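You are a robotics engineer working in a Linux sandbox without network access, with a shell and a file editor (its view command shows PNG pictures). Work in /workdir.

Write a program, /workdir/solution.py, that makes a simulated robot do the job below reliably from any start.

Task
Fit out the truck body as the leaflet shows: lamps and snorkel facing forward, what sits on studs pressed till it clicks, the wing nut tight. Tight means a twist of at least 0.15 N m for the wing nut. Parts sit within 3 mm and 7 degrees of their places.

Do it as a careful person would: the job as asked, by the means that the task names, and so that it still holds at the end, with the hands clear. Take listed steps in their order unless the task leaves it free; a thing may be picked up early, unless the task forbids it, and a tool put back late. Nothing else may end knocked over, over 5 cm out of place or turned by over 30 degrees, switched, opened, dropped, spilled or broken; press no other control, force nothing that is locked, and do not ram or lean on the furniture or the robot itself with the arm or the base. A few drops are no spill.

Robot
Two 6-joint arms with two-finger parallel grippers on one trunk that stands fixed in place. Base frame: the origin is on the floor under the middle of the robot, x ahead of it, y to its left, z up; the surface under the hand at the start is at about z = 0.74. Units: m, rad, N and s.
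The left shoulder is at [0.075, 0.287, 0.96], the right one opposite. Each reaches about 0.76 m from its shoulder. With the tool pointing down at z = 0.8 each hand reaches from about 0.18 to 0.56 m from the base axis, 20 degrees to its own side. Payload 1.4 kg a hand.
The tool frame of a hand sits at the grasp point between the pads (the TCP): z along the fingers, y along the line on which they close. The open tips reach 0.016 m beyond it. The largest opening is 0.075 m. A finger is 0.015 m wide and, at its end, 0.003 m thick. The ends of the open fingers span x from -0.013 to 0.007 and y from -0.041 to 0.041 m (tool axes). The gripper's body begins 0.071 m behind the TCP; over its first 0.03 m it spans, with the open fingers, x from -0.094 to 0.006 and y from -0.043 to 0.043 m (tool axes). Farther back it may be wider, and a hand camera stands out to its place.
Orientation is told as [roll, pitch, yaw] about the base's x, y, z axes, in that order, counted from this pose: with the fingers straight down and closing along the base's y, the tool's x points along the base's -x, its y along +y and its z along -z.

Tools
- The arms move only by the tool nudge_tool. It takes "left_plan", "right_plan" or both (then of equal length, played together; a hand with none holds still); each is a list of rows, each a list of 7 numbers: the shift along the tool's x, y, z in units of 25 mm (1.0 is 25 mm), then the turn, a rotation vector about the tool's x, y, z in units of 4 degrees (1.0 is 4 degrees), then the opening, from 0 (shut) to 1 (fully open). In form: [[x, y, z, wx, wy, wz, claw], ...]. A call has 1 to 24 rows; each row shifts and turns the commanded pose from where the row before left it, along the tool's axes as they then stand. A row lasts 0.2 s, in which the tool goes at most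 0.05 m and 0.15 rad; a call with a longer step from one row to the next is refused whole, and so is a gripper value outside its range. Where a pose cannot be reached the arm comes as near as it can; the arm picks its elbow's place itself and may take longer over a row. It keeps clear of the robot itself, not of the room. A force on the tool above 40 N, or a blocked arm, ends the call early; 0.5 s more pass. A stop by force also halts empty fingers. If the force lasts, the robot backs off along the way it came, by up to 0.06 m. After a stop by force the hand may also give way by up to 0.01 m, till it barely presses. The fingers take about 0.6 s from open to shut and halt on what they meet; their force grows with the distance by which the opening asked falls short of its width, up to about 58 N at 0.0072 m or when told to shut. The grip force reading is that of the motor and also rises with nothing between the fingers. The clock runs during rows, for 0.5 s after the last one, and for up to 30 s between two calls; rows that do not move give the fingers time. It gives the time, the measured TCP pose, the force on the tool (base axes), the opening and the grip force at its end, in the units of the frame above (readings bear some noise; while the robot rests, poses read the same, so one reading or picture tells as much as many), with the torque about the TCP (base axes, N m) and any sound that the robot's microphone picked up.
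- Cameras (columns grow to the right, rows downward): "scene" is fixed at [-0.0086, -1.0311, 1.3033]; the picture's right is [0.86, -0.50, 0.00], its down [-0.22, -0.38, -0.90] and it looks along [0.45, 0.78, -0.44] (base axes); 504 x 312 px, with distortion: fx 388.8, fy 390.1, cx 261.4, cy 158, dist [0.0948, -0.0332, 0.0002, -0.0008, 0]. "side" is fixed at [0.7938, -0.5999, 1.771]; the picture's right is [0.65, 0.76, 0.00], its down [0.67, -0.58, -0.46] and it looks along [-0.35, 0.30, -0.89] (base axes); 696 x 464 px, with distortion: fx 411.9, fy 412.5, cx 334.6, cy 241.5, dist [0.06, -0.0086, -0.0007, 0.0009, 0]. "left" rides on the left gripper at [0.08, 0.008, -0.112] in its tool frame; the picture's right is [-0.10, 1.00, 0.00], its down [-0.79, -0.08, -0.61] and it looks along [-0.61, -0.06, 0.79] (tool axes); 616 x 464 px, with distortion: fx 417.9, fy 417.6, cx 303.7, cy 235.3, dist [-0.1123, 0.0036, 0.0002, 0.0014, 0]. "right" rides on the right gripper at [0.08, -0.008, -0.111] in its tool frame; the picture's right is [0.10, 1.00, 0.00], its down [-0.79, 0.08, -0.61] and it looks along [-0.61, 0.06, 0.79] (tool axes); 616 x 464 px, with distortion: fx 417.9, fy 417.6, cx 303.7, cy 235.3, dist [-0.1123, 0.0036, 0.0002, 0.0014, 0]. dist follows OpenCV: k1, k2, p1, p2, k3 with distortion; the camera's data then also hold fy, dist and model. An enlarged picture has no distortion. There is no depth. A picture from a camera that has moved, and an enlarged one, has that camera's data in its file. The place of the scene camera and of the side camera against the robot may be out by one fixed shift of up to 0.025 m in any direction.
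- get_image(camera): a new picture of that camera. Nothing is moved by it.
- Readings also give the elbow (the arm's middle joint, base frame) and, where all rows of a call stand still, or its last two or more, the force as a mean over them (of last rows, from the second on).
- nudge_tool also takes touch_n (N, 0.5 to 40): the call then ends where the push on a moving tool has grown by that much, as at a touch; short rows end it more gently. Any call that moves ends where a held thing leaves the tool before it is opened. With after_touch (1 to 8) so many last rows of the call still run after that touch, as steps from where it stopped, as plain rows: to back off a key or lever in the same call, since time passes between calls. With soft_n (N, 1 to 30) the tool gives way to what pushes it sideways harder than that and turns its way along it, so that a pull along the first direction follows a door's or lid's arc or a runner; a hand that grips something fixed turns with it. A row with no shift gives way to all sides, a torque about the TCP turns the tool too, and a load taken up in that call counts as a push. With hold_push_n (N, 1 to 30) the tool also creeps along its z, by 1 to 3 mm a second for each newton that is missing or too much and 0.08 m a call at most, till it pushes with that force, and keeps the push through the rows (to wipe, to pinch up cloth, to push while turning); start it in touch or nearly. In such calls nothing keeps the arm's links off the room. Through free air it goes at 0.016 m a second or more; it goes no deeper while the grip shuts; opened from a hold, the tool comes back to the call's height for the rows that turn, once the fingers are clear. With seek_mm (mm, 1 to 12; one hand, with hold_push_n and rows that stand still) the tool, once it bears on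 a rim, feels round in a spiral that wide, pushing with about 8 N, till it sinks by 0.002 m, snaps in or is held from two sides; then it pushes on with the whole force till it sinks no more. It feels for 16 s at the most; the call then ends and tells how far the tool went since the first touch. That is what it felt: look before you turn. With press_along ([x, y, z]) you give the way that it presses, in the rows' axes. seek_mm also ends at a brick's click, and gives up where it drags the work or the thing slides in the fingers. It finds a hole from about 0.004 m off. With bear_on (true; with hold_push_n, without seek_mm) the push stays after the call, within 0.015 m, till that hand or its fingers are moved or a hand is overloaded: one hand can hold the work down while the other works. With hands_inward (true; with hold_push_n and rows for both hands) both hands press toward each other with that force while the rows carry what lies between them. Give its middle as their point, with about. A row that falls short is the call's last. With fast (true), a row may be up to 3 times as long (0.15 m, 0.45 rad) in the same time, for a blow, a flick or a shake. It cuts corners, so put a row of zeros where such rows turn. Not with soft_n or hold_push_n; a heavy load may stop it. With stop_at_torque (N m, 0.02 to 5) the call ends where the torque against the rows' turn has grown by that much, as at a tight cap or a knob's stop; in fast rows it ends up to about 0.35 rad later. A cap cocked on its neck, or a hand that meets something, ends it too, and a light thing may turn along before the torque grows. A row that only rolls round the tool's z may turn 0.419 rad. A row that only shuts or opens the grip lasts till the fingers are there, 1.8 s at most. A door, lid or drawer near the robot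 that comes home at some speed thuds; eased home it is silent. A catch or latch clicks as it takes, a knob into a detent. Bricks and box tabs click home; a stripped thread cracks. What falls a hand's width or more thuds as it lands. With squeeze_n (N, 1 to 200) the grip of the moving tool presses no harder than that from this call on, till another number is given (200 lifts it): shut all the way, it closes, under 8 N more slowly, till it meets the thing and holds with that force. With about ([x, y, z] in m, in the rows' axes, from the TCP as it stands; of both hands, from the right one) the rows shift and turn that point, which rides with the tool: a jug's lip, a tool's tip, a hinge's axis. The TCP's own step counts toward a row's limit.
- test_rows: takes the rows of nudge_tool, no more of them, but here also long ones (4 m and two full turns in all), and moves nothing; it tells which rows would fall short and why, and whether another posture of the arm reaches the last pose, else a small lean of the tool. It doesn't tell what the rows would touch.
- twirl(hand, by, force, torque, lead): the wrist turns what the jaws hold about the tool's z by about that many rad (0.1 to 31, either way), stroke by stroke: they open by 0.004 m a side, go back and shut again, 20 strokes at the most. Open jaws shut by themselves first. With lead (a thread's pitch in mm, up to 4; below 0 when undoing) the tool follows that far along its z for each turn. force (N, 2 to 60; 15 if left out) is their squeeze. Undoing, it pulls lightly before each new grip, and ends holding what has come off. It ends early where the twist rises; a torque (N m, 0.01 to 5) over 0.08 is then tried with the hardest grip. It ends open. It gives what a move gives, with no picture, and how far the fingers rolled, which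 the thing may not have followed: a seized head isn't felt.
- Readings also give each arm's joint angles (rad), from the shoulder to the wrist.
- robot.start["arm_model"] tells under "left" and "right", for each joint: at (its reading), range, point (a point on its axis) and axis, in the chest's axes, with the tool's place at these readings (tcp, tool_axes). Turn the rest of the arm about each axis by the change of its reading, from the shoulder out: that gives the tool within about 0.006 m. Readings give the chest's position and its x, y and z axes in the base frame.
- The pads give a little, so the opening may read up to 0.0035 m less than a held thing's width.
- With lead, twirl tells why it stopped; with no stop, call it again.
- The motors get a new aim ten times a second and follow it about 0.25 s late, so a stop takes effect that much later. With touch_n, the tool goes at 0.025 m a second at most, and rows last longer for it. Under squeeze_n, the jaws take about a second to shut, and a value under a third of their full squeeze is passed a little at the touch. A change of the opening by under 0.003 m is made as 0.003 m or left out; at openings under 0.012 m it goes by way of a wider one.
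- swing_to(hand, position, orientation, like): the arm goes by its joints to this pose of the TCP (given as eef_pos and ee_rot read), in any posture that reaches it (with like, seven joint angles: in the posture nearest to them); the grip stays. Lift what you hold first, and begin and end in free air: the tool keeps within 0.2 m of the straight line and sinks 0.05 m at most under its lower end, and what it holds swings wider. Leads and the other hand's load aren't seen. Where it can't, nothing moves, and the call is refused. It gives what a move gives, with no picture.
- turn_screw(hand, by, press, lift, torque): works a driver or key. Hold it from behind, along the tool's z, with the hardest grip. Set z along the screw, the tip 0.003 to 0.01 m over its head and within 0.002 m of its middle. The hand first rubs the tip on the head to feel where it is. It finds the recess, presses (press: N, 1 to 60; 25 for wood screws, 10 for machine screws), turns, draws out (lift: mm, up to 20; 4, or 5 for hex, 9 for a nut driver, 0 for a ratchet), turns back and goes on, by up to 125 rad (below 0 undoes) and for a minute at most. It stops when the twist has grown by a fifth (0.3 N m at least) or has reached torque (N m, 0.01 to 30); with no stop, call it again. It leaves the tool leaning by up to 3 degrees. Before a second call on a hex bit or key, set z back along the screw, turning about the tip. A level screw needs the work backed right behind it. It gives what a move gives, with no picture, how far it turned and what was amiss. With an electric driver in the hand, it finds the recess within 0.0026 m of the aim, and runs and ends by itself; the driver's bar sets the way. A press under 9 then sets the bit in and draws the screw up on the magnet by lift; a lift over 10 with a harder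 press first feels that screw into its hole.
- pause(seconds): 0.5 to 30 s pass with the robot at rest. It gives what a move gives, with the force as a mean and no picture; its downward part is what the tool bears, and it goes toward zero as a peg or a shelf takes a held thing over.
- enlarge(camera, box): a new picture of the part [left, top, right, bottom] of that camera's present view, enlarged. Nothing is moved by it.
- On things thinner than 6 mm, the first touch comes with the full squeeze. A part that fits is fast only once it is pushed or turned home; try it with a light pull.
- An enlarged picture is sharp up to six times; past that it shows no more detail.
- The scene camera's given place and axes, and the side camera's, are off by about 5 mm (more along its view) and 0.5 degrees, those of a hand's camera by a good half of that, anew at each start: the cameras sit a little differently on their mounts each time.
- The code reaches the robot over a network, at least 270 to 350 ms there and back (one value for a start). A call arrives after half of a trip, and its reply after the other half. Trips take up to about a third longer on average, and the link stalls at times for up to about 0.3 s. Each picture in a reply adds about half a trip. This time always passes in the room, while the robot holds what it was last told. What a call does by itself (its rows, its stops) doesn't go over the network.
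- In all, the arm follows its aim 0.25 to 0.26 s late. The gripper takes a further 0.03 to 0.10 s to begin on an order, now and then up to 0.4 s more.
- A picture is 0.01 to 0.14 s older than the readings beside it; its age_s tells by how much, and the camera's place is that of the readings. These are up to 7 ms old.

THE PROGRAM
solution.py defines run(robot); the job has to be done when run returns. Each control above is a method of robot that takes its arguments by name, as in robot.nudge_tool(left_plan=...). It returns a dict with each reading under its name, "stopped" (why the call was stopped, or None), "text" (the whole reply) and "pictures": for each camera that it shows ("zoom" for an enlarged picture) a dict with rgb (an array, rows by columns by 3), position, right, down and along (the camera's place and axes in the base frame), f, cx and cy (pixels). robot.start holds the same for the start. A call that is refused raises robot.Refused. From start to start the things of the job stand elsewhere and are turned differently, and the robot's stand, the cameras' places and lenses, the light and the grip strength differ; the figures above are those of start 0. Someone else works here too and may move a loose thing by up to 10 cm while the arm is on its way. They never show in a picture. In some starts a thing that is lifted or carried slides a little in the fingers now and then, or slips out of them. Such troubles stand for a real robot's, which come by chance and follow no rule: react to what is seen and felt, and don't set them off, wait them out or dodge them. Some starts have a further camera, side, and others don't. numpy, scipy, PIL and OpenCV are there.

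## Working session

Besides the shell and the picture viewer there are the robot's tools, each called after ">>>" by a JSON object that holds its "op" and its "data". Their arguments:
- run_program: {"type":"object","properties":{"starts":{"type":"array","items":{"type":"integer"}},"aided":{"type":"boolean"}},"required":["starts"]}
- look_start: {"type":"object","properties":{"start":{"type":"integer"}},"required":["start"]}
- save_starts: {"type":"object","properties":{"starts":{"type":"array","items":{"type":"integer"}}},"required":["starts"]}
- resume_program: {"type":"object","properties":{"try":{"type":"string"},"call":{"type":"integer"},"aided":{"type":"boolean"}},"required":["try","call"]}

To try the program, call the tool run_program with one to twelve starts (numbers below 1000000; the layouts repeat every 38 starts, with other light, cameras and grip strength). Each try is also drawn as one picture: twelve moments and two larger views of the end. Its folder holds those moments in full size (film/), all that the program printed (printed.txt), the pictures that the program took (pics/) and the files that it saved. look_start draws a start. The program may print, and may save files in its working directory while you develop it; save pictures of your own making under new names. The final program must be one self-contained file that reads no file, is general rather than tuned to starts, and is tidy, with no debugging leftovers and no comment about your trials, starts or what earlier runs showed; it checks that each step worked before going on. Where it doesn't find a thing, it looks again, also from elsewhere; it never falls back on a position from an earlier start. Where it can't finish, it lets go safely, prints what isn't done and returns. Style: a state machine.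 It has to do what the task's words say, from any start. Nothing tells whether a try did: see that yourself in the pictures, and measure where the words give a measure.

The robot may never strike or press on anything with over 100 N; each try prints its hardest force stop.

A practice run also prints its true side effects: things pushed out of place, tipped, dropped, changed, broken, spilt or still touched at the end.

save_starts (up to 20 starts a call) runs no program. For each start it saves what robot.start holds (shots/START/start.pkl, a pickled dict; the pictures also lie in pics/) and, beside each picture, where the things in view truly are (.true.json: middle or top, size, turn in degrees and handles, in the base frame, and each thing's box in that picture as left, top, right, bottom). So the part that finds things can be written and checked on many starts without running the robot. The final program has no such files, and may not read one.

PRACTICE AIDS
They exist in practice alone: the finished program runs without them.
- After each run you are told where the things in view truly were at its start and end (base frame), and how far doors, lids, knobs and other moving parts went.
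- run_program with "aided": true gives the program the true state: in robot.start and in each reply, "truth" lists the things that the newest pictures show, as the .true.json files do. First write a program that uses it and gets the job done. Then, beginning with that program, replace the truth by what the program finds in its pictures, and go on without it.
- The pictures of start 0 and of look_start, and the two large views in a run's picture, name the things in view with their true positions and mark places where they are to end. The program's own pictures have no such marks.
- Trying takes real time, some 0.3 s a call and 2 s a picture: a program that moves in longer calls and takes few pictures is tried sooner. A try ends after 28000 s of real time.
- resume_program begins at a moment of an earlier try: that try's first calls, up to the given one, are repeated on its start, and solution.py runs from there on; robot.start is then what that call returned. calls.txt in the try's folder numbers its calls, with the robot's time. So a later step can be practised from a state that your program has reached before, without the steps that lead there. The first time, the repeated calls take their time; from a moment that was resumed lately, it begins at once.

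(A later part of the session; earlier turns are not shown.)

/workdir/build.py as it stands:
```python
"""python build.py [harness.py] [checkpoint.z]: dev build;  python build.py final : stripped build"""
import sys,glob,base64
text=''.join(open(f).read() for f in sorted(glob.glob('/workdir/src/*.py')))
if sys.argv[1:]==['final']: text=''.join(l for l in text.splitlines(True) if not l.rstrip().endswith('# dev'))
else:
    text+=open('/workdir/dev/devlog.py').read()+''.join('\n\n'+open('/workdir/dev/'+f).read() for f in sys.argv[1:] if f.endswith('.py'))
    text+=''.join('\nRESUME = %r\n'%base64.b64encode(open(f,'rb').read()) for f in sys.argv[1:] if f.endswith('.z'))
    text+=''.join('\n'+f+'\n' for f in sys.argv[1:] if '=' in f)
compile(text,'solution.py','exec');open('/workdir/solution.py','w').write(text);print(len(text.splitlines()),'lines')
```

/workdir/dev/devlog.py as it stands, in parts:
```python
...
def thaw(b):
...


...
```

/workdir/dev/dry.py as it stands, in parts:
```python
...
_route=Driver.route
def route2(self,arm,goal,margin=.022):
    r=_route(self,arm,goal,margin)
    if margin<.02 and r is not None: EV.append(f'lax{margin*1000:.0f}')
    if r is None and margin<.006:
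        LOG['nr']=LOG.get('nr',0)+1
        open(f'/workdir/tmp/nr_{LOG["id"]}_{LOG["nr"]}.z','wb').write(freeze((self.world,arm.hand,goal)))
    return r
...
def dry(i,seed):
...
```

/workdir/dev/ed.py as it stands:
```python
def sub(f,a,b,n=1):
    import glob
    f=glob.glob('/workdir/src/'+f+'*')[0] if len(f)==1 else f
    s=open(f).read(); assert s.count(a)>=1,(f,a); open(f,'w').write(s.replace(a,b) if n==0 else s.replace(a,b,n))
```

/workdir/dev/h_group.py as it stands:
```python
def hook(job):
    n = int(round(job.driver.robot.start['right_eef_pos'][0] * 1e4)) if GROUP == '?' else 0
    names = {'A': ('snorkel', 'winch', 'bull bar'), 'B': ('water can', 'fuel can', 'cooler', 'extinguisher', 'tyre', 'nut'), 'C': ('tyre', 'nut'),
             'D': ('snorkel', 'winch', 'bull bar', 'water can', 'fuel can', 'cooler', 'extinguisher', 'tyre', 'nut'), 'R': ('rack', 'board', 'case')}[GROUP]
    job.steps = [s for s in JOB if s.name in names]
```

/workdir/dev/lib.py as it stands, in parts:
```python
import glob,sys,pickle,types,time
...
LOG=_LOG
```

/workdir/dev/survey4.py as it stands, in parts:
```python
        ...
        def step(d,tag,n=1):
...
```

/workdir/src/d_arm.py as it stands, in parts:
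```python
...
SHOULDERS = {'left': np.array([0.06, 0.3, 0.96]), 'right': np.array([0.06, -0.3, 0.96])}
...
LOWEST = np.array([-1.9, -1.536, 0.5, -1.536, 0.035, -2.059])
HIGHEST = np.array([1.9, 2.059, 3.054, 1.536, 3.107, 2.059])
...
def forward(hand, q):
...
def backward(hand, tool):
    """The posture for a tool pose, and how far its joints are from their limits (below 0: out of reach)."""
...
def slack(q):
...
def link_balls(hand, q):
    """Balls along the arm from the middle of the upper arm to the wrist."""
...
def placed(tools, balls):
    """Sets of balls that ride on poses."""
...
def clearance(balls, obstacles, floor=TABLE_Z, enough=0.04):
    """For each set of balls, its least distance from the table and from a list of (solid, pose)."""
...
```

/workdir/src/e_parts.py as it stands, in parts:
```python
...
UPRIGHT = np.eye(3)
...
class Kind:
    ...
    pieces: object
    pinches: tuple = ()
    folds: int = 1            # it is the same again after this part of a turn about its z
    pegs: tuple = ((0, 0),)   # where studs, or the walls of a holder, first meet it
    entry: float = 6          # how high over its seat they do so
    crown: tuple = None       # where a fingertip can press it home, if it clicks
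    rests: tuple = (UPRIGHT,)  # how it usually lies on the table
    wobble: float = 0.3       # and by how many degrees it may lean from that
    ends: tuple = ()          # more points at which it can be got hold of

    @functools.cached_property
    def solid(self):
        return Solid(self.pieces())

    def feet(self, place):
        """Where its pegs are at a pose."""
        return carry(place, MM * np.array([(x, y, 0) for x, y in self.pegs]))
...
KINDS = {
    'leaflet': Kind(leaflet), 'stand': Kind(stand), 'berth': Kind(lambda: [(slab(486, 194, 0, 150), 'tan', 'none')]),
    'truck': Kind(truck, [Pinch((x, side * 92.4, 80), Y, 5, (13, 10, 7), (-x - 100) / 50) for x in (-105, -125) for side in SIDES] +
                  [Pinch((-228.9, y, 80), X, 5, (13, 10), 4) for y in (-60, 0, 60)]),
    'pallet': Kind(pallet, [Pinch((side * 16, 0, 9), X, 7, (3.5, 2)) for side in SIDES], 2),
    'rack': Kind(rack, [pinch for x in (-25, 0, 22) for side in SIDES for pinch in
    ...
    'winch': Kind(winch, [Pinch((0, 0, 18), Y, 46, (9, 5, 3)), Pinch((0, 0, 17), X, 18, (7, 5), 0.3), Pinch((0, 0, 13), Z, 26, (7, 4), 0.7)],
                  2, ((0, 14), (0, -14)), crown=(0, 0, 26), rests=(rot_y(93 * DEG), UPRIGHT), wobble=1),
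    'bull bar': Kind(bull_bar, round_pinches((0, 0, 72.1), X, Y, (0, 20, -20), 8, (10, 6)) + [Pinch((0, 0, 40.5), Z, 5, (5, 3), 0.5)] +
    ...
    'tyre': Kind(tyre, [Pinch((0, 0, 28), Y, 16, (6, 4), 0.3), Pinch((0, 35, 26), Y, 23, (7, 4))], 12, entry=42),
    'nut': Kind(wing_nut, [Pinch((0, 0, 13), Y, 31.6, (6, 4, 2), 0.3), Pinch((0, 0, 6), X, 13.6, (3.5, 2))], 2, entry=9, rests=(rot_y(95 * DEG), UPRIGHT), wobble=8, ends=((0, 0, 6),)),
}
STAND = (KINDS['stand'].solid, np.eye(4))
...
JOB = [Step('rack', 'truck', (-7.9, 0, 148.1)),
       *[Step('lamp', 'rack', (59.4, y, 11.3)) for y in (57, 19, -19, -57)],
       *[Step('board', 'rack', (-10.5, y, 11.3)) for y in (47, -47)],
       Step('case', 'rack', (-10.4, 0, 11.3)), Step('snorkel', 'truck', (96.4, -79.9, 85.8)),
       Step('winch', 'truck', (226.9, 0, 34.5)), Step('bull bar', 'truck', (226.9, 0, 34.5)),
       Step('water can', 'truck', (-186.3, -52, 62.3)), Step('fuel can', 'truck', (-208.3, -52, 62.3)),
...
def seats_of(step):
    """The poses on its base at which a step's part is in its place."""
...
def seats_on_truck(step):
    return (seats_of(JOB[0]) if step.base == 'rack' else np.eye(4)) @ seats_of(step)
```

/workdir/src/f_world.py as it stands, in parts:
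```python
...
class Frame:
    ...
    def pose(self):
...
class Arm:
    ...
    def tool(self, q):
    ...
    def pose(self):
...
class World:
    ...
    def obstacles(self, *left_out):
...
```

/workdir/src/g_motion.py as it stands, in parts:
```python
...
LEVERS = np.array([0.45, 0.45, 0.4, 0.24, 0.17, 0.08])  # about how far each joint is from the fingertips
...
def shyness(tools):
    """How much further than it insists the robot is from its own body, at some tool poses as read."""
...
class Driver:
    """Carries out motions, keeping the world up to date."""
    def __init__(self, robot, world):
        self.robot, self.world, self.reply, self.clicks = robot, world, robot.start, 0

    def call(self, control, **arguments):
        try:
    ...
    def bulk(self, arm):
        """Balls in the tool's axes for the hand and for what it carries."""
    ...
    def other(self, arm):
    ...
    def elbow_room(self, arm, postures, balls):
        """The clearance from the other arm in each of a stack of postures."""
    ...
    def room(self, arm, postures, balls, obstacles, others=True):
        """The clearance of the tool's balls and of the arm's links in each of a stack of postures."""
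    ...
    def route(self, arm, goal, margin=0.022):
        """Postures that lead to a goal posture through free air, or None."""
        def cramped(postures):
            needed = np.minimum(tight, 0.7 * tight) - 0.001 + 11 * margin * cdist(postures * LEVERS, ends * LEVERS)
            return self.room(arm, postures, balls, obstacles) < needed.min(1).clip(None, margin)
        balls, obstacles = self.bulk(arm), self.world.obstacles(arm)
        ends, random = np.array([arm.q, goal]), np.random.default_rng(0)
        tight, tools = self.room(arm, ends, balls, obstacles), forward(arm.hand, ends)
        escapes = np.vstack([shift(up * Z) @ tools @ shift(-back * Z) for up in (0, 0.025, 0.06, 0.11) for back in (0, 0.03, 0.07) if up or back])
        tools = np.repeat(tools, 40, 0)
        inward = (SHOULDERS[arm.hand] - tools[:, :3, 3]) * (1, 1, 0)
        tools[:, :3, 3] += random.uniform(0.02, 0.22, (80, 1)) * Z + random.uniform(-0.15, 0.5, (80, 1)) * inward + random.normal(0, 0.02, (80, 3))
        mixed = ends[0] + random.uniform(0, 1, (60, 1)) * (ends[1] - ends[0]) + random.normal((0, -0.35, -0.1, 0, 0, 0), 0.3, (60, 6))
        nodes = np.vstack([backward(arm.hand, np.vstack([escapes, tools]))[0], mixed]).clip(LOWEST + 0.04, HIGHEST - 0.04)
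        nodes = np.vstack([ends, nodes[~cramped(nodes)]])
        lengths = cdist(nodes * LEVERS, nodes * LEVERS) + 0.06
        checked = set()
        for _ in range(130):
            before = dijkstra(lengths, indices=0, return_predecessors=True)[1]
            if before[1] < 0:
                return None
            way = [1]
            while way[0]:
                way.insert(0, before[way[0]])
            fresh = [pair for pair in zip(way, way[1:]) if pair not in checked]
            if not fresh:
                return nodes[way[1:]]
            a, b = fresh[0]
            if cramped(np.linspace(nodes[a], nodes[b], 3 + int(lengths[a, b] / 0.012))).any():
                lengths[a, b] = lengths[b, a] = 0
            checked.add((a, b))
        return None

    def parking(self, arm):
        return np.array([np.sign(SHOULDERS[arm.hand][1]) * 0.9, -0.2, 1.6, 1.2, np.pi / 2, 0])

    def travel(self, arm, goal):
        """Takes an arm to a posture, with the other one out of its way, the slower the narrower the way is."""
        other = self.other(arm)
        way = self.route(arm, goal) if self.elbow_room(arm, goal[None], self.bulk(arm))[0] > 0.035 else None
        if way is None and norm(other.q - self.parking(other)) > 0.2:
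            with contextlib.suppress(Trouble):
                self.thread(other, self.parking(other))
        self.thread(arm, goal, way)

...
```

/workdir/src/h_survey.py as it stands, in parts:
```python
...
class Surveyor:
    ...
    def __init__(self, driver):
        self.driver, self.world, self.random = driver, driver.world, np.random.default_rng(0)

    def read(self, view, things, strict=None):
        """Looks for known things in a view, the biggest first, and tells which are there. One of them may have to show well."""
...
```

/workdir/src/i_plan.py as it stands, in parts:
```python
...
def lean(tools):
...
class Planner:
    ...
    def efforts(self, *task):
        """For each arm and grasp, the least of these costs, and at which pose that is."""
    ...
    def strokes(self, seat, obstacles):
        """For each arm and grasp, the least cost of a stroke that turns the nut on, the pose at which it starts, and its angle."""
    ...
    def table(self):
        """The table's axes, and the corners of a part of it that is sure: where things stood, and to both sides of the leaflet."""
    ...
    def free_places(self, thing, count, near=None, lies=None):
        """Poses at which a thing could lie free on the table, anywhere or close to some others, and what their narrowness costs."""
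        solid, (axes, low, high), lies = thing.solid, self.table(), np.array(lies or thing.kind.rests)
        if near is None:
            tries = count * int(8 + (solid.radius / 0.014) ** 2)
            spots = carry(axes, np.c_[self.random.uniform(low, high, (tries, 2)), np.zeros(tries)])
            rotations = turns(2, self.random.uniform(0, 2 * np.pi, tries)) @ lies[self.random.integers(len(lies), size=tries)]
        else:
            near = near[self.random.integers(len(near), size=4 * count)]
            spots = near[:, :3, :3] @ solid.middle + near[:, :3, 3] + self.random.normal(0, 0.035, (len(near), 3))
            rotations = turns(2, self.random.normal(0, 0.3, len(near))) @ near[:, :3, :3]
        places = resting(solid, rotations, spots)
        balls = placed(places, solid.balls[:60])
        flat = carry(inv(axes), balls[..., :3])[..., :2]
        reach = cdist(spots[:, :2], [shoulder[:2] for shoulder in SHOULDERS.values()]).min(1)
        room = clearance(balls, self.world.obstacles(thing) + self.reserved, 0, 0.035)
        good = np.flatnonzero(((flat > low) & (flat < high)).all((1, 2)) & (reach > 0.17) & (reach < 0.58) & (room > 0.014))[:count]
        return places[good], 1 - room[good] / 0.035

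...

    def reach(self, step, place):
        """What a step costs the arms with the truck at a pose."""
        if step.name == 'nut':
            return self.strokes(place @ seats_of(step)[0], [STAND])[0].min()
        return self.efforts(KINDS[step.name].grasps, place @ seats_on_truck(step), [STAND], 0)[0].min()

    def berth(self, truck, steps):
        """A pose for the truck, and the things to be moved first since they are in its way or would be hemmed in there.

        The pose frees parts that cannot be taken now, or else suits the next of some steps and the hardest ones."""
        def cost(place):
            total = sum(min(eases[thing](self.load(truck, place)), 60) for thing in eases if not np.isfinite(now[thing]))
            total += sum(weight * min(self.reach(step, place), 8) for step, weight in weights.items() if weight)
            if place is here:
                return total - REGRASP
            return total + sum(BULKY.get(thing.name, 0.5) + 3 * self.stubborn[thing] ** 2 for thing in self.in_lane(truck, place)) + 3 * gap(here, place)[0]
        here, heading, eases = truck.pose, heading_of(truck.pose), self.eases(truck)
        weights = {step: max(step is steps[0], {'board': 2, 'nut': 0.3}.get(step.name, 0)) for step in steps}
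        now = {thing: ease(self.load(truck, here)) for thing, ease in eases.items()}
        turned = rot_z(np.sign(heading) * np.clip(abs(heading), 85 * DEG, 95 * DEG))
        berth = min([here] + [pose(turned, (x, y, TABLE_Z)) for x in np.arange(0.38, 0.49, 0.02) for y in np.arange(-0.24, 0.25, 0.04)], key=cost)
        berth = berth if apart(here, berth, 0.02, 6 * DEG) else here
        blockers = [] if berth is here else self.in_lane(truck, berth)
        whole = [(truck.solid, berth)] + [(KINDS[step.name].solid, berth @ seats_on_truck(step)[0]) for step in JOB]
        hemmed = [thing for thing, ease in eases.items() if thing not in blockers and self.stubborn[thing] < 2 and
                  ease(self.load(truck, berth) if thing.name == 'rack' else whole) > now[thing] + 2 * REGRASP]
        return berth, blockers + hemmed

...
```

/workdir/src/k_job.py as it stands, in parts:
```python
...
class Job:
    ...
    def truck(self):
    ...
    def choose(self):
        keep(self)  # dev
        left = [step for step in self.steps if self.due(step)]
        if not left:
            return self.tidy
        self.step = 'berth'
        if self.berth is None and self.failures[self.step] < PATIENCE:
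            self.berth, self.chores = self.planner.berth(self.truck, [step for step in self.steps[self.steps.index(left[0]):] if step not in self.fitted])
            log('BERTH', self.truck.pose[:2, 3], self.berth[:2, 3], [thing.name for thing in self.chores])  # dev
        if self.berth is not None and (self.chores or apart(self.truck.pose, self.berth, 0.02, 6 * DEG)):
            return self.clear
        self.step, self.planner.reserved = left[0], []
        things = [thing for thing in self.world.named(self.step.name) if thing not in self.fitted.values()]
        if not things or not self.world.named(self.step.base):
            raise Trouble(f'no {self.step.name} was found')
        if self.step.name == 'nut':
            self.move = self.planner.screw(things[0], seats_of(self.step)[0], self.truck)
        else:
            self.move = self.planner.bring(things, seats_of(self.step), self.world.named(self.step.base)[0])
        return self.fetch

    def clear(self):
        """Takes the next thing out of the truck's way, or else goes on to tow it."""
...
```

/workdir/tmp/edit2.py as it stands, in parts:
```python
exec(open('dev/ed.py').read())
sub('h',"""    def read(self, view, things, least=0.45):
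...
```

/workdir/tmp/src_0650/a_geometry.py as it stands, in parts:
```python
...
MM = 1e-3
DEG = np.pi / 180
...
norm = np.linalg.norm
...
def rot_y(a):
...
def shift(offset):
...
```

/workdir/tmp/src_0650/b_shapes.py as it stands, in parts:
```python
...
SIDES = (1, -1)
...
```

```bash
cd /workdir; grep -E "PLAN|TROUBLE|BERTH|TAKE|PUT" tmp/dry0_1.txt | tail -32 | cut -c1-170; echo; grep -E "PLAN|TROUBLE|BERTH|TAKE|PUT" tmp/dry7_1.txt | tail -50 | head -34| cut -c1-170; ls tmp/nr_* | tail -20
```

```text
1248.7 PLAN bull bar direct 0.25 best 0.25 further 0.00 take 0.05 final 0.18 1
1248.7 TAKE bull bar right (0, 0, 72.1) [1 0 0] lean 7.50 q [-0.79 0.59 1.68 0.76 1.58 0.37]
1295.8 PLAN water can direct 0.55 best 0.55 further 0.00 take 0.02 final 0.30 1
1295.8 TAKE water can left (0, 0, 31) [0 1 0] lean 7.50 q [0.07 0.14 2.52 0.39 1.71 0.96]
1348.9 PLAN fuel can direct 0.47 best 0.47 further 0.00 take 0.05 final 0.34 1
1348.9 TAKE fuel can left (0, 0, 31) [0 1 0] lean 15.00 q [0.05 0.61 1.79 0.66 1.35 -1.39]
1401.4 PLAN cooler direct 1.11 best 1.11 further 0.00 take 0.05 final 0.18 1
1401.4 TAKE cooler left (0, 0, 28) [0 1 0] lean 30.00 q [-0.29 0.38 2.27 0.11 2.00 0.77]
1453.3 PLAN extinguisher direct 0.90 best 0.90 further 0.00 take 0.30 final 0.22 1
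1453.3 TAKE extinguisher left (0, 0, 28) [0 1 0] lean 22.50 q [-0.22 1.09 0.94 0.69 1.58 -0.09]
1501.4 PLAN tyre direct 1.51 best 1.51 further 0.00 take 0.14 final 0.43 1
1501.4 TAKE tyre left (0, 0, 28) [0 1 0] lean 30.00 q [0.03 0.73 1.66 0.20 1.65 0.04]
1551.1 BERTH [0.44 -0.20] [0.44 -0.20] []
1551.1 PLAN nut direct inf best inf further 0.00 take 0.04 final inf 1
1551.1 TROUBLE choose no way to move the nut was found
1551.1 BERTH [0.44 -0.20] [0.44 -0.20] []
1551.1 PLAN nut direct inf best inf further 0.00 take 0.04 final inf 1
1551.1 TROUBLE choose no way to move the nut was found
1551.1 BERTH [0.44 -0.20] [0.44 -0.20] []
1551.1 PLAN nut direct inf best inf further 0.00 take 0.04 final inf 1
1551.1 TROUBLE choose no way to move the nut was found
1551.1 BERTH [0.44 -0.20] [0.44 -0.20] []
1551.1 PLAN nut direct inf best inf further 0.00 take 0.04 final inf 1
1551.1 TROUBLE choose no way to move the nut was found
1551.1 BERTH [0.44 -0.20] [0.44 -0.20] []
1551.1 PLAN nut direct inf best inf further 0.00 take 0.04 final inf 1
1551.1 TROUBLE choose no way to move the nut was found
1551.1 BERTH [0.44 -0.20] [0.44 -0.20] []
1551.1 PLAN nut direct inf best inf further 0.00 take 0.04 final inf 1
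1551.1 TROUBLE choose no way to move the nut was found
1551.1 PLAN tow [3.93 3.88 4.17 5.07 5.01 2.09]
1551.1 TAKE truck left (-125, -92.4, 80) [0 1 0] lean 30.00 q [-0.81 0.69 1.51 0.54 1.99 0.73]

 872.0 TROUBLE recover no free way for the left arm
 872.0 PUT lamp [0.50 0.58 0.75] lean 22.50
 872.0 TROUBLE recover no free way for the left arm
 872.0 PUT lamp [0.29 0.23 0.75] lean 22.50
 897.0 BERTH [0.42 0.08] [0.42 0.08] []
 897.0 PLAN board direct 1.92 best 1.92 further 0.00 take 0.48 final 1.19 1
 897.0 TAKE board left (0, 0, 5) [0 1 0] lean 0.00 q [0.64 0.43 2.29 0.38 1.63 1.63]
 950.9 PLAN board direct 1.30 best 1.30 further 0.00 take 0.50 final 0.55 1
 950.9 TAKE board left (0, 0, 5) [0 1 0] lean 0.00 q [0.40 0.68 1.86 0.57 1.63 -0.28]
1004.2 PLAN case direct 0.47 best 0.47 further 0.00 take 0.15 final 0.29 1
1004.2 TAKE case left (0, 0, 21) [1 0 0] lean 7.50 q [0.32 1.05 1.09 0.88 1.73 0.93]
1054.9 PLAN snorkel direct 0.37 best 0.37 further 0.00 take 0.08 final 0.16 1
1054.9 TAKE snorkel right (0, 0, 22) [0.00 1 0] lean 15.00 q [-0.60 0.66 1.80 0.41 1.64 0.38]
1118.1 PLAN winch direct 3.98 best 3.98 further 0.00 take 0.05 final 0.43 211
1118.1 TAKE winch right (0, 0, 18) [0 1 0] lean 33.00 q [-0.06 1.16 1.15 1.30 1.86 -0.46]
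1170.6 PLAN bull bar direct 4.29 best 4.29 further 0.00 take 0.04 final 0.15 211
1170.6 TAKE bull bar right (0, 62, 19) [0 1 0] lean 36.00 q [-1.05 0.97 1.57 0.94 1.02 0.97]
1226.5 PLAN water can direct 0.17 best 0.17 further 0.00 take 0.06 final 0.08 1
1226.5 TAKE water can left (0, 0, 33) [1 0 0] lean 0.00 q [0.29 0.74 1.64 0.73 1.63 -0.68]
1275.4 PLAN fuel can direct 0.19 best 0.19 further 0.00 take 0.09 final 0.08 1
1275.4 TAKE fuel can left (0, 0, 31) [0 1 0] lean 0.00 q [0.54 0.92 1.32 0.87 1.63 -0.62]
1324.1 PLAN cooler direct 0.17 best 0.17 further 0.00 take 0.06 final 0.08 1
1324.1 TAKE cooler left (0, 0, 28) [0 1 0] lean 0.00 q [0.70 0.89 1.39 0.83 1.63 0.08]
1376.6 PLAN extinguisher direct 0.13 best 0.13 further 0.00 take 0.02 final 0.08 1
1376.6 TAKE extinguisher left (0, 0, 28) [0 1 0] lean 0.00 q [0.26 0.23 2.49 0.39 1.63 1.55]
1430.3 PLAN tyre direct 1.84 best 1.84 further 0.00 take 0.50 final 0.15 1
1430.3 TAKE tyre left (0, 0, 28) [0 1 0] lean 37.50 q [0.14 1.13 1.00 0.43 2.02 0.55]
1481.2 BERTH [0.42 0.08] [0.42 0.08] []
1481.2 PLAN nut direct inf best inf further 0.00 take 0.04 final 0.59 211
1481.2 TROUBLE choose no way to move the nut was found
1481.2 BERTH [0.42 0.08] [0.42 0.08] []
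1481.2 PLAN nut direct inf best inf further 0.00 take 0.04 final 0.59 211
1481.2 TROUBLE choose no way to move the nut was found
1481.2 BERTH [0.42 0.08] [0.42 0.08] []
tmp/nr_1_0_1.z
tmp/nr_3_0_1.z
tmp/nr_3_0_2.z
tmp/nr_4_0_1.z
tmp/nr_5_1_1.z
tmp/nr_6_0_1.z
tmp/nr_6_0_2.z
tmp/nr_6_1_1.z
tmp/nr_6_1_2.z
tmp/nr_7_1_1.z
tmp/nr_7_1_10.z
tmp/nr_7_1_11.z
tmp/nr_7_1_2.z
tmp/nr_7_1_3.z
tmp/nr_7_1_4.z
tmp/nr_7_1_5.z
tmp/nr_7_1_6.z
tmp/nr_7_1_7.z
tmp/nr_7_1_8.z
tmp/nr_7_1_9.z
```

```bash
cd /workdir; export OMP_NUM_THREADS=1; python - <<'EOF'
exec(open('dev/ed.py').read())
sub('i',"""    def reach(self, step, place):
        \"\"\"What a step costs the arms with the truck at a pose.\"\"\"
        if step.name == 'nut':
            return self.strokes(place @ seats_of(step)[0], [STAND])[0].min()
        return self.efforts(KINDS[step.name].grasps, place @ seats_on_truck(step), [STAND], 0)[0].min()
""","""    def reach(self, step, place):
        \"\"\"What a step costs the arms with the truck at a pose.\"\"\"
        if step.name == 'nut':
            return self.strokes(place @ seats_of(step)[0], built(place, JOB[:-1]) + [STAND])[0].min()
        return self.efforts(KINDS[step.name].grasps, place @ seats_on_truck(step), [STAND], 0)[0].min()
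""")
sub('i',"""        whole = [(truck.solid, berth)] + [(KINDS[step.name].solid, berth @ seats_on_truck(step)[0]) for step in JOB]
""","")
sub('i',"if thing.name == 'rack' else whole)","if thing.name == 'rack' else built(berth, JOB))")
sub('e',"""    return (seats_of(JOB[0]) if step.base == 'rack' else np.eye(4)) @ seats_of(step)
""","""    return (seats_of(JOB[0]) if step.base == 'rack' else np.eye(4)) @ seats_of(step)


def built(place, steps):
    \"\"\"The solids and poses of a truck at a pose that has the parts of some steps on it.\"\"\"
    return [(KINDS['truck'].solid, place)] + [(KINDS[step.name].solid, place @ seats_on_truck(step)[0]) for step in steps]
""")
sub('e',"""    ends: tuple = ()  ""","""    topples: float = 0        # from how many degrees about its y it falls back upright when let go
    ends: tuple = ()  """)
sub('e',"wobble=8, ends","wobble=8, topples=14, ends")
sub('e',"rests=(rot_y(93 * DEG), UPRIGHT), wobble=1)","rests=(rot_y(93 * DEG), UPRIGHT), wobble=1, topples=10)")
sub('i',"""        solid, (axes, low, high), lies = thing.solid, self.table(), np.array(lies or thing.kind.rests)
""","""        solid, (axes, low, high), tilt = thing.solid, self.table(), thing.kind.topples * DEG
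        lies = np.array(lies or [*thing.kind.rests, *[rot_y(side * tilt) for side in SIDES if tilt]])
""")
sub('i',"def berth(self, truck, steps):","def berth(self, truck, steps, urgency):")
sub('i',"max(step is steps[0], {","max(urgency * (step is steps[0]), {")
sub('k',"""            self.berth, self.chores = self.planner.berth(self.truck, [step for step in self.steps[self.steps.index(left[0]):] if step not in self.fitted])
""","""            ahead = [step for step in self.steps[self.steps.index(left[0]):] if step not in self.fitted]
            self.berth, self.chores = self.planner.berth(self.truck, ahead, 1 + self.failures[left[0]] / 2)
""")
EOF
cat > tmp/t.py <<'EOF'
exec(open('/workdir/dev/dry.py').read().split("if __name__")[0])
for f in sys.argv[1:]:
    W,hand,goal=thaw(open(f'/workdir/tmp/nr_{f}.z','rb').read());D=Driver(types.SimpleNamespace(start={}),W);arm=W.arms[hand]
    ends=np.array([arm.q,goal]);balls=D.bulk(arm);obs=W.obstacles(arm)
    print(f,hand,arm.held and arm.held.name,ends,slack(ends),arm.tool(ends)[:,:3,3],lean(arm.tool(ends))/DEG,'other',D.other(arm).q)
    print(' hand',clearance(placed(arm.tool(ends),balls),obs)/MM,'links',clearance(link_balls(hand,ends),obs[:-1])/MM,'shy',(shyness(forward(hand,ends))+.012)/MM,'elbow',D.elbow_room(arm,ends,balls)/MM)
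    for t in W.things:
        c=clearance(placed(arm.tool(ends),balls),[(t.solid,t.pose)],0)
        if c.min()<.022: print('   ',t.name,c/MM)
    for up in(.01,.02,.04,.06,.1):
        q,m=backward(hand,shift(up*Z)@forward(hand,ends));print('  up',up,m,D.room(arm,q,balls,obs)/MM)
EOF
python tmp/t.py 7_1_1 7_1_2 7_1_5 0_1_1; ls tmp/nr_0*; grep -E "PLAN|TROUBLE|BERTH|TAKE|PUT" tmp/dry7_1.txt | grep -B4 -m1 TROUBLE;  grep -E "PLAN|TROUBLE|BERTH|TAKE|PUT" tmp/dry0_1.txt | grep -B4 -m1 TROUBLE
```

```text
7_1_1 left lamp [[-0.87  0.33  2.32  0.15  1.87  0.66]
 [ 0.88  0.38  2.14  0.25  1.82  0.48]] [0.74 0.92] [[0.25 0.04 0.78]
 [0.29 0.56 0.8 ]] [22.5 22.5] other [-0.9  -0.2   1.6   1.2   1.57  0.  ]
 hand [17.09 29.8 ] links [30.47 40.  ] shy [12.54 50.86] elbow [316.12 535.19]
    truck [17.09 40.  ]
    lamp [-0.4 40. ]
  up 0.01 [0.75 0.93] [12.88 33.54]
  up 0.02 [0.76 0.95] [15.37 37.92]
  up 0.04 [0.79 0.98] [24.48 40.  ]
  up 0.06 [0.83 1.02] [29.66 40.  ]
  up 0.1 [0.92 0.89] [40. 40.]
7_1_2 left lamp [[-0.87  0.33  2.32  0.15  1.87  0.66]
 [ 0.22  0.96  1.15  0.6   1.57 -0.16]] [0.74 0.65] [[0.25 0.04 0.78]
 [0.57 0.41 0.8 ]] [22.5 22.5] other [-0.9  -0.2   1.6   1.2   1.57  0.  ]
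 hand [17.09 39.9 ] links [30.47 40.  ] shy [12.54 52.  ] elbow [316.12 531.18]
    truck [17.09 40.  ]
    lamp [-0.4 40. ]
  up 0.01 [0.75 0.63] [12.88 40.  ]
  up 0.02 [0.76 0.62] [15.37 40.  ]
  up 0.04 [0.79 0.57] [24.48 40.  ]
  up 0.06 [0.83 0.52] [29.66 40.  ]
  up 0.1 [0.92 0.38] [40. 40.]
7_1_5 left lamp [[-0.87  0.33  2.32  0.15  1.87  0.66]
 [ 0.12  0.71  1.59  0.54  1.33 -0.86]] [0.74 0.99] [[0.25 0.04 0.78]
 [0.5  0.37 0.8 ]] [22.5 22.5] other [-0.9  -0.2   1.6   1.2   1.57  0.  ]
 hand [17.09 23.37] links [30.47 40.  ] shy [12.54 52.  ] elbow [316.12 507.16]
    truck [17.09 23.37]
    lamp [-0.4 40. ]
  up 0.01 [0.75 0.96] [12.88 25.4 ]
  up 0.02 [0.76 0.93] [15.37 28.14]
  up 0.04 [0.79 0.86] [24.48 34.37]
  up 0.06 [0.83 0.8 ] [29.66 40.  ]
  up 0.1 [0.92 0.66] [40. 40.]
0_1_1 right winch [[-1.49  0.68  2.12  0.53  0.86  1.3 ]
 [ 0.33  0.12  2.73 -0.32  0.78 -0.8 ]] [0.41 0.33] [[ 0.22 -0.56  0.78]
 [ 0.28 -0.12  0.81]] [40.5 52.5] other [ 0.9  -0.2   1.6   1.2   1.57  0.  ]
 hand [19.98 24.6 ] links [40.   26.75] shy [52.   34.87] elbow [594.1  435.77]
    winch [-0.33 40.  ]
  up 0.01 [0.41 0.34] [29.75 25.16]
  up 0.02 [0.41 0.35] [39.52 26.24]
  up 0.04 [0.41 0.39] [40.   29.06]
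  up 0.06 [0.41 0.43] [40.   32.75]
  up 0.1 [0.41 0.54] [40. 40.]
tmp/nr_0_0_1.z
tmp/nr_0_0_2.z
tmp/nr_0_1_1.z
 767.0 TAKE lamp right (2.5, 0, 18.6) [0 1 0] lean 37.50 q [-0.84 1.20 1.09 0.93 0.90 1.44]
 821.1 PLAN lamp direct inf best 8.94 further 5.64 take 1.62 final 0.24 203
 821.1 TAKE lamp left (2, 0, 14.3) [0 0 1] lean 22.50 q [-0.87 0.40 2.34 0.06 1.87 0.66]
 872.0 PUT lamp [0.29 0.57 0.75] lean 22.50
 872.0 TROUBLE put_down no free way for the left arm
1116.6 PUT winch [0.25 -0.55 0.75] lean 3.00
1141.0 PLAN winch direct inf best 3.72 further 1.66 take 0.03 final 0.13 211
1141.0 TAKE winch right (0, 0, 18) [0 1 0] lean 40.50 q [-1.49 0.75 2.11 0.46 0.86 1.30]
1171.6 PUT winch [0.28 -0.11 0.74] lean 52.50
1171.6 TROUBLE put_down no free way for the right arm
```

```bash
cd /workdir; export OMP_NUM_THREADS=1; python - <<'EOF'
exec(open('dev/ed.py').read())
sub('g',"for up in (0, 0.025, 0.06, 0.11) for back","for up in (0, 0.025, 0.06, 0.11, 0.17) for back")
sub('g',"ends, random = np.array([arm.q, goal]), np.random.default_rng(0)","ends, random = np.array([arm.q, goal]), self.random")
sub('g',"""        self.robot, self.world, self.reply, self.clicks = robot, world, robot.start, 0
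""","""        self.robot, self.world, self.reply, self.clicks = robot, world, robot.start, 0
        self.random = np.random.default_rng(0)
""")
sub('g',"""        lengths = cdist(nodes * LEVERS, nodes * LEVERS) + 0.06
        checked = set()
""","""        spans = cdist(nodes * LEVERS, nodes * LEVERS)
        lengths, checked = spans + 0.06, set()
""")
sub('g',"""            if cramped(np.linspace(nodes[a], nodes[b], 3 + int(lengths[a, b] / 0.012))).any():
                lengths[a, b] = lengths[b, a] = 0
""","""            postures = np.linspace(nodes[a], nodes[b], 8 + int(spans[a, b] / 0.012))
            blocked = postures[cramped(postures)]
            if len(blocked):  # other legs that pass close by are likely to be blocked too
                away = norm((nodes - blocked[len(blocked) // 2]) * LEVERS, axis=1)
                lengths += 0.04 * np.exp(-((away + away[:, None]) ** 2 - spans ** 2) / 0.08 ** 2)
                lengths[a, b] = lengths[b, a] = np.inf
""")
sub('h',"self.driver, self.world, self.random = driver, driver.world, np.random.default_rng(0)","self.driver, self.world, self.random = driver, driver.world, driver.random")
EOF
cat > tmp/t.py <<'EOF'
exec(open('/workdir/dev/dry.py').read().split("if __name__")[0])
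for f in sorted(glob.glob('/workdir/tmp/nr_*.z')):
    try: W,hand,goal=thaw(open(f,'rb').read())
    except Exception as e: continue
    D=Driver(types.SimpleNamespace(start={}),W);arm=W.arms[hand];t0=time.time();out=[]
    for m in(.022,.011,.005):
        r=_route(D,arm,goal,m);out.append(r is not None and len(r))
    print(f[13:],out,round(time.time()-t0,1),D.room(arm,np.array([arm.q,goal]),D.bulk(arm),W.obstacles(arm))/MM)
EOF
python tmp/t.py
```

```text
nr_0_0_1.z [False, 2, 2] 1.5 [14.54  8.84]
nr_0_0_2.z [False, 2, 2] 1.9 [14.54  5.82]
nr_0_1_1.z [False, 3, False] 7.2 [19.98 24.6 ]
nr_1_0_1.z [False, 3, 2] 1.6 [14.46  8.84]
nr_3_0_1.z [False, 2, 2] 3.1 [10.6 40. ]
nr_3_0_2.z [False, 2, 2] 3.1 [10.6 40. ]
nr_4_0_1.z [2, 2, 2] 0.3 [20.   -7.67]
nr_5_1_1.z [False, 2, False] 6.1 [14.93 37.84]
nr_6_0_1.z [False, False, False] 4.7 [ 1.37 30.98]
nr_6_0_2.z [2, 2, 2] 0.4 [13.15 40.  ]
nr_6_1_1.z [False, False, False] 4.1 [ 1.37 30.98]
nr_6_1_2.z [False, 3, 3] 6.3 [20.   13.33]
nr_7_1_1.z [False, 2, 2] 3.9 [12.54 29.8 ]
nr_7_1_10.z [False, 3, 2] 3.7 [12.54 39.13]
nr_7_1_11.z [False, 3, 2] 4.9 [12.54 40.  ]
nr_7_1_2.z [False, 3, 2] 5.0 [12.54 39.9 ]
nr_7_1_3.z [False, 3, 2] 5.0 [12.54 39.3 ]
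nr_7_1_4.z [False, 3, 2] 4.7 [12.54 40.  ]
nr_7_1_5.z [False, False, 3] 4.9 [12.54 23.37]
nr_7_1_6.z [False, 3, 2] 3.9 [12.54 40.  ]
nr_7_1_7.z [False, 2, 2] 5.5 [12.54 40.  ]
nr_7_1_8.z [False, 3, 2] 5.2 [12.54 40.  ]
nr_7_1_9.z [False, False, 3] 4.0 [12.54 24.24]
```

```bash
cd /workdir; export OMP_NUM_THREADS=1; python - <<'EOF'
exec(open('dev/ed.py').read())
sub('g',"+ 11 * margin * cdist","+ 6 * margin * cdist")
EOF
cat > tmp/t2.py <<'EOF'
exec(open('/workdir/dev/dry.py').read().split("if __name__")[0])
import inspect
src=open('/workdir/src/g_motion.py').read();a=src.index('    def route');b=src.index('    def parking')
import textwrap
code=textwrap.dedent(src[a:b]).replace("        checked.add((a, b))","        checked.add((a, b));TR.append((a,b,len(blocked),len(postures),len(nodes)))")
exec(code);TR=[]
W,hand,goal=thaw(open('/workdir/tmp/nr_0_1_1.z','rb').read());D=Driver(types.SimpleNamespace(start={}),W);arm=W.arms[hand]
for k in range(4):
    TR.clear();r=route(D,arm,goal,.022);print(r is not None,len(TR),TR[0][-1],' '.join(f'{a}-{b}:{n}/{m}' for a,b,n,m,_ in TR[:25]))
EOF
python tmp/t2.py; python tmp/t.py
```

```text
False 130 110 0-1:76/85 0-85:28/51 0-102:31/51 0-6:0/11 6-1:74/84 0-97:17/45 0-3:71/82 0-86:38/66 0-84:17/42 0-90:18/61 0-79:43/66 0-5:68/78 0-93:0/33 93-1:37/72 0-7:75/85 0-109:20/66 0-31:0/21 31-1:71/84 0-103:14/48 0-92:9/56 0-107:0/38 107-1:46/70 0-104:8/41 6-102:23/50 0-43:0/16
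False 130 121 0-1:76/85 0-97:35/43 0-38:0/12 38-1:75/83 0-3:71/82 0-80:76/86 0-96:9/41 0-109:20/71 0-101:9/36 0-5:68/78 0-95:17/51 0-44:0/16 44-1:74/82 0-49:0/14 49-1:76/87 0-6:0/11 6-97:30/42 0-113:7/46 0-9:71/83 0-115:19/66 0-100:13/54 6-1:74/84 0-11:67/79 0-118:7/50 44-96:0/35
False 130 124 0-1:76/85 0-111:39/47 0-116:26/45 0-106:39/56 0-6:0/11 6-1:74/84 0-3:71/82 0-107:0/22 107-1:63/79 0-109:12/42 0-99:16/53 0-5:68/78 0-100:10/52 0-113:17/46 0-93:0/32 93-1:34/72 0-83:74/83 0-94:23/51 0-104:20/26 0-41:0/12 41-1:74/85 0-121:0/35 121-1:35/71 0-95:10/46 0-96:9/43
False 130 109 0-1:76/85 0-48:0/11 48-1:77/82 0-82:17/32 0-83:0/16 83-1:72/80 0-106:15/36 0-101:14/35 0-105:0/19 105-1:75/80 0-93:24/56 0-35:0/17 35-1:74/80 0-104:15/49 0-100:0/27 100-1:69/73 0-92:13/44 0-88:13/43 0-3:71/82 0-5:68/78 0-102:18/52 0-58:0/15 58-1:78/84 35-106:10/29 48-82:18/30
nr_0_0_1.z [2, 2, 2] 0.4 [14.54  8.84]
nr_0_0_2.z [2, 2, 2] 0.5 [14.54  5.82]
nr_0_1_1.z [False, 3, False] 6.5 [19.98 24.6 ]
nr_1_0_1.z [3, 2, 2] 0.8 [14.46  8.84]
nr_3_0_1.z [3, 2, 2] 1.5 [10.6 40. ]
nr_3_0_2.z [3, 2, 2] 1.3 [10.6 40. ]
nr_4_0_1.z [2, 2, 2] 0.2 [20.   -7.67]
nr_5_1_1.z [False, 2, False] 5.6 [14.93 37.84]
nr_6_0_1.z [False, False, False] 5.3 [ 1.37 30.98]
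nr_6_0_2.z [2, 2, 2] 0.3 [13.15 40.  ]
nr_6_1_1.z [False, False, False] 5.1 [ 1.37 30.98]
nr_6_1_2.z [False, 3, 3] 5.2 [20.   13.33]
nr_7_1_1.z [False, 2, 2] 4.1 [12.54 29.8 ]
nr_7_1_10.z [False, 3, 2] 4.0 [12.54 39.13]
nr_7_1_11.z [False, 3, 2] 4.5 [12.54 40.  ]
nr_7_1_2.z [False, 3, 2] 4.1 [12.54 39.9 ]
nr_7_1_3.z [False, 3, 2] 3.4 [12.54 39.3 ]
nr_7_1_4.z [False, 3, 2] 3.5 [12.54 40.  ]
nr_7_1_5.z [False, False, 3] 5.0 [12.54 23.37]
nr_7_1_6.z [False, 3, 2] 3.5 [12.54 40.  ]
nr_7_1_7.z [False, 2, 2] 3.9 [12.54 40.  ]
nr_7_1_8.z [False, 3, 2] 4.2 [12.54 40.  ]
nr_7_1_9.z [False, False, 3] 3.9 [12.54 24.24]
```

```bash
cd /workdir; export OMP_NUM_THREADS=1; cat > tmp/t2.py <<'EOF'
exec(open('/workdir/dev/dry.py').read().split("if __name__")[0])
def route(self, arm, goal, margin=0.022):
        def cramped(postures):
            N[0]+=1
            needed = np.minimum(tight, 0.7 * tight) - 0.001 + 6 * margin * cdist(postures * LEVERS, ends * LEVERS)
            return self.room(arm, postures, balls, obstacles) < needed.min(1).clip(None, margin)
        balls, obstacles = self.bulk(arm), self.world.obstacles(arm)
        ends, random = np.array([arm.q, goal]), self.random
        tight, tools = self.room(arm, ends, balls, obstacles), forward(arm.hand, ends)
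        escapes = np.vstack([shift(up * Z) @ tools @ shift(-back * Z) for up in (0, 0.025, 0.06, 0.11, 0.17) for back in (0, 0.03, 0.07) if up or back])
        tools = np.repeat(tools, 40, 0)
        inward = (SHOULDERS[arm.hand] - tools[:, :3, 3]) * (1, 1, 0)
        tools[:, :3, 3] += random.uniform(0.02, 0.28, (80, 1)) * Z + random.uniform(-0.15, 0.5, (80, 1)) * inward + random.normal(0, 0.02, (80, 3))
        mixed = ends[0] + random.uniform(0, 1, (60, 1)) * (ends[1] - ends[0]) + random.normal((0, -0.35, -0.1, 0, 0, 0), 0.3, (60, 6))
        high = np.array([(end[0], lean, bend, dip, *(end[4:] + share * ((np.pi / 2, 0) - end[4:]))) for end in ends for share in (0, 0.7)
                         for lean, bend, dip in ((-0.2, 1.9, 1.1), (0.2, 1.4, 1.1), (-0.4, 1.9, 0.6))])
        nodes = np.vstack([backward(arm.hand, np.vstack([escapes, tools]))[0], mixed, high]).clip(LOWEST + 0.04, HIGHEST - 0.04)
        nodes = np.vstack([ends, nodes[~cramped(nodes)]])
        spans = cdist(nodes * LEVERS, nodes * LEVERS)
        lengths, checked = spans + 0.06, set()
        for _ in range(130):
            before = dijkstra(lengths, indices=0, return_predecessors=True)[1]
            if before[1] < 0:
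                return None
            way = [1]
            while way[0]:
                way.insert(0, before[way[0]])
            fresh = [pair for pair in zip(way, way[1:]) if pair not in checked]
            if not fresh:
                return nodes[way[1:]]
            a, b = fresh[0]
            postures = np.linspace(nodes[a], nodes[b], 8 + int(spans[a, b] / 0.012))
            blocked = postures[cramped(postures)]
            for away in cdist(blocked[::10] * LEVERS, nodes * LEVERS):
                lengths += A * np.exp(-((away + away[:, None]) ** 2 - spans ** 2) / S ** 2) * (away[:, None] > 0.04) * (away > 0.04)
                lengths[a, b] = lengths[b, a] = np.inf
            checked.add((a, b))
cases=[]
for f in '0_1_1 5_1_1 6_0_1 6_1_2 7_1_1 7_1_5 7_1_9 3_0_1'.split():
    W,hand,goal=thaw(open(f'/workdir/tmp/nr_{f}.z','rb').read());cases.append((Driver(types.SimpleNamespace(start={}),W),W.arms[hand],goal))
for A,S in((.04,.15),(.1,.15),(.1,.3),(.3,.2)):
    out=[];t0=time.time()
    for D,arm,goal in cases:
        N=[0];r=route(D,arm,goal);out.append(f'{N[0]}:'+('-' if r is None else f'{len(r)},{norm(np.diff(np.vstack([arm.q,r]),axis=0)*LEVERS,axis=1).sum():.2f}'))
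    print(A,S,out,round(time.time()-t0))
EOF
python tmp/t2.py
```

```text
0.04 0.15 ['102:3,1.72', '33:3,1.04', '131:-', '76:3,1.11', '38:3,1.18', '39:3,1.10', '40:3,1.12', '32:3,1.10'] 7
0.1 0.15 ['48:4,1.61', '23:3,1.03', '131:-', '22:3,0.98', '21:2,1.29', '26:4,1.16', '24:3,1.14', '18:2,1.11'] 4
0.1 0.3 ['10:3,1.40', '11:3,1.06', '131:-', '21:3,1.17', '6:2,1.16', '14:3,1.24', '12:3,1.15', '28:3,1.36'] 3
0.3 0.2 ['26:3,2.05', '17:3,1.21', '131:-', '26:3,1.54', '18:2,1.45', '16:3,1.46', '16:3,1.46', '22:3,1.27'] 4
```

```bash
cd /workdir; export OMP_NUM_THREADS=1; python - <<'EOF'
exec(open('dev/ed.py').read())
s=open('src/g_motion.py').read();a=s.index('    def route');b=s.index('    def parking')
s=s[:a]+'''    def waypoints(self, arm, ends):
        """Postures over and behind two postures, between them, and high over the table."""
        tools, random = forward(arm.hand, ends), self.random
        escapes = np.vstack([shift(up * Z) @ tools @ shift(-back * Z) for up in (0, 0.025, 0.06, 0.11, 0.17) for back in (0, 0.03, 0.07) if up or back])
        tools = np.repeat(tools, 40, 0)
        inward = (SHOULDERS[arm.hand] - tools[:, :3, 3]) * (1, 1, 0)
        tools[:, :3, 3] += random.uniform(0.02, 0.28, (80, 1)) * Z + random.uniform(-0.15, 0.5, (80, 1)) * inward + random.normal(0, 0.02, (80, 3))
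        mixed = ends[0] + random.uniform(0, 1, (60, 1)) * (ends[1] - ends[0]) + random.normal((0, -0.35, -0.1, 0, 0, 0), 0.3, (60, 6))
        high = [(end[0], *bends, *(end[4:] + share * ((np.pi / 2, 0) - end[4:])))
                for end in ends for share in (0, 0.7) for bends in ((-0.2, 1.9, 1.1), (0.2, 1.4, 1.1), (-0.4, 1.9, 0.6))]
        return np.vstack([backward(arm.hand, np.vstack([escapes, tools]))[0], mixed, high]).clip(LOWEST + 0.04, HIGHEST - 0.04)

    def route(self, arm, goal, margin):
        """Postures that lead to a goal posture through free air, or None."""
        def cramped(postures):
            needed = np.minimum(tight, 0.7 * tight) - 0.001 + 6 * margin * cdist(postures * LEVERS, ends * LEVERS)
            return self.room(arm, postures, balls, obstacles) < needed.min(1).clip(None, margin)
        balls, obstacles, ends = self.bulk(arm), self.world.obstacles(arm), np.array([arm.q, goal])
        tight, nodes = self.room(arm, ends, balls, obstacles), self.waypoints(arm, ends)
        nodes = np.vstack([ends, nodes[~cramped(nodes)]])
        spans = cdist(nodes * LEVERS, nodes * LEVERS)
        lengths, checked = spans + 0.06, set()
        for _ in range(100):
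            before = dijkstra(lengths, indices=0, return_predecessors=True)[1]
            if before[1] < 0:
                return None
            way = [1]
            while way[0]:
                way.insert(0, before[way[0]])
            fresh = [pair for pair in zip(way, way[1:]) if pair not in checked]
            if not fresh:
                return nodes[way[1:]]
            a, b = fresh[0]
            checked.add((a, b))
            postures = np.linspace(nodes[a], nodes[b], 8 + int(spans[a, b] / 0.012))
            for away in cdist(postures[cramped(postures)][::10] * LEVERS, nodes * LEVERS):  # legs that pass close by may be blocked too
                lengths += 0.1 * np.exp(-((away + away[:, None]) ** 2 - spans ** 2) / 0.25 ** 2) * np.outer(away > 0.04, away > 0.04)
                lengths[a, b] = lengths[b, a] = np.inf
        return None

'''+s[b:]
s=s.replace("self.route(arm, goal) if","self.route(arm, goal, 0.022) if")
open('src/g_motion.py','w').write(s)
EOF
rm tmp/nr_*; (timeout 550 python dev/dry.py 1 0 > tmp/d0.txt 2>&1 &) ; timeout 550 python dev/dry.py 1 7; cat tmp/d0.txt; python build.py h_group.py "GROUP='D'" FAILS=7; pkill -f "seq 1 40"; (for i in $(seq 1 30); do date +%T; ps -eo pcpu,etime,args --sort=-pcpu | head -4 | cut -c1-120; sleep 60; done > tmp/ps2.txt 2>&1 &)
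```

```text
7 OK  17 120s t1684 puts 10 P lamp 4.5 [ 0.56 -0.01]->[0.46 0.08] tow*2 stroke180/8
3004 lines
```

```bash
cd /workdir; sleep 20; cat tmp/d0.txt; export OMP_NUM_THREADS=1; (nohup python dev/dry.py 1 1-6 8-20 > tmp/d1.txt 2>&1 &)
```

```text
0 OK  17 130s t1762 puts 10  bull bar 4.6 [ 0.56 -0.13]->[ 0.48 -0.16] tow*3 shy*2 lax11 [ 0.48 -0.16]->[ 0.44 -0.24] stroke180/7
```

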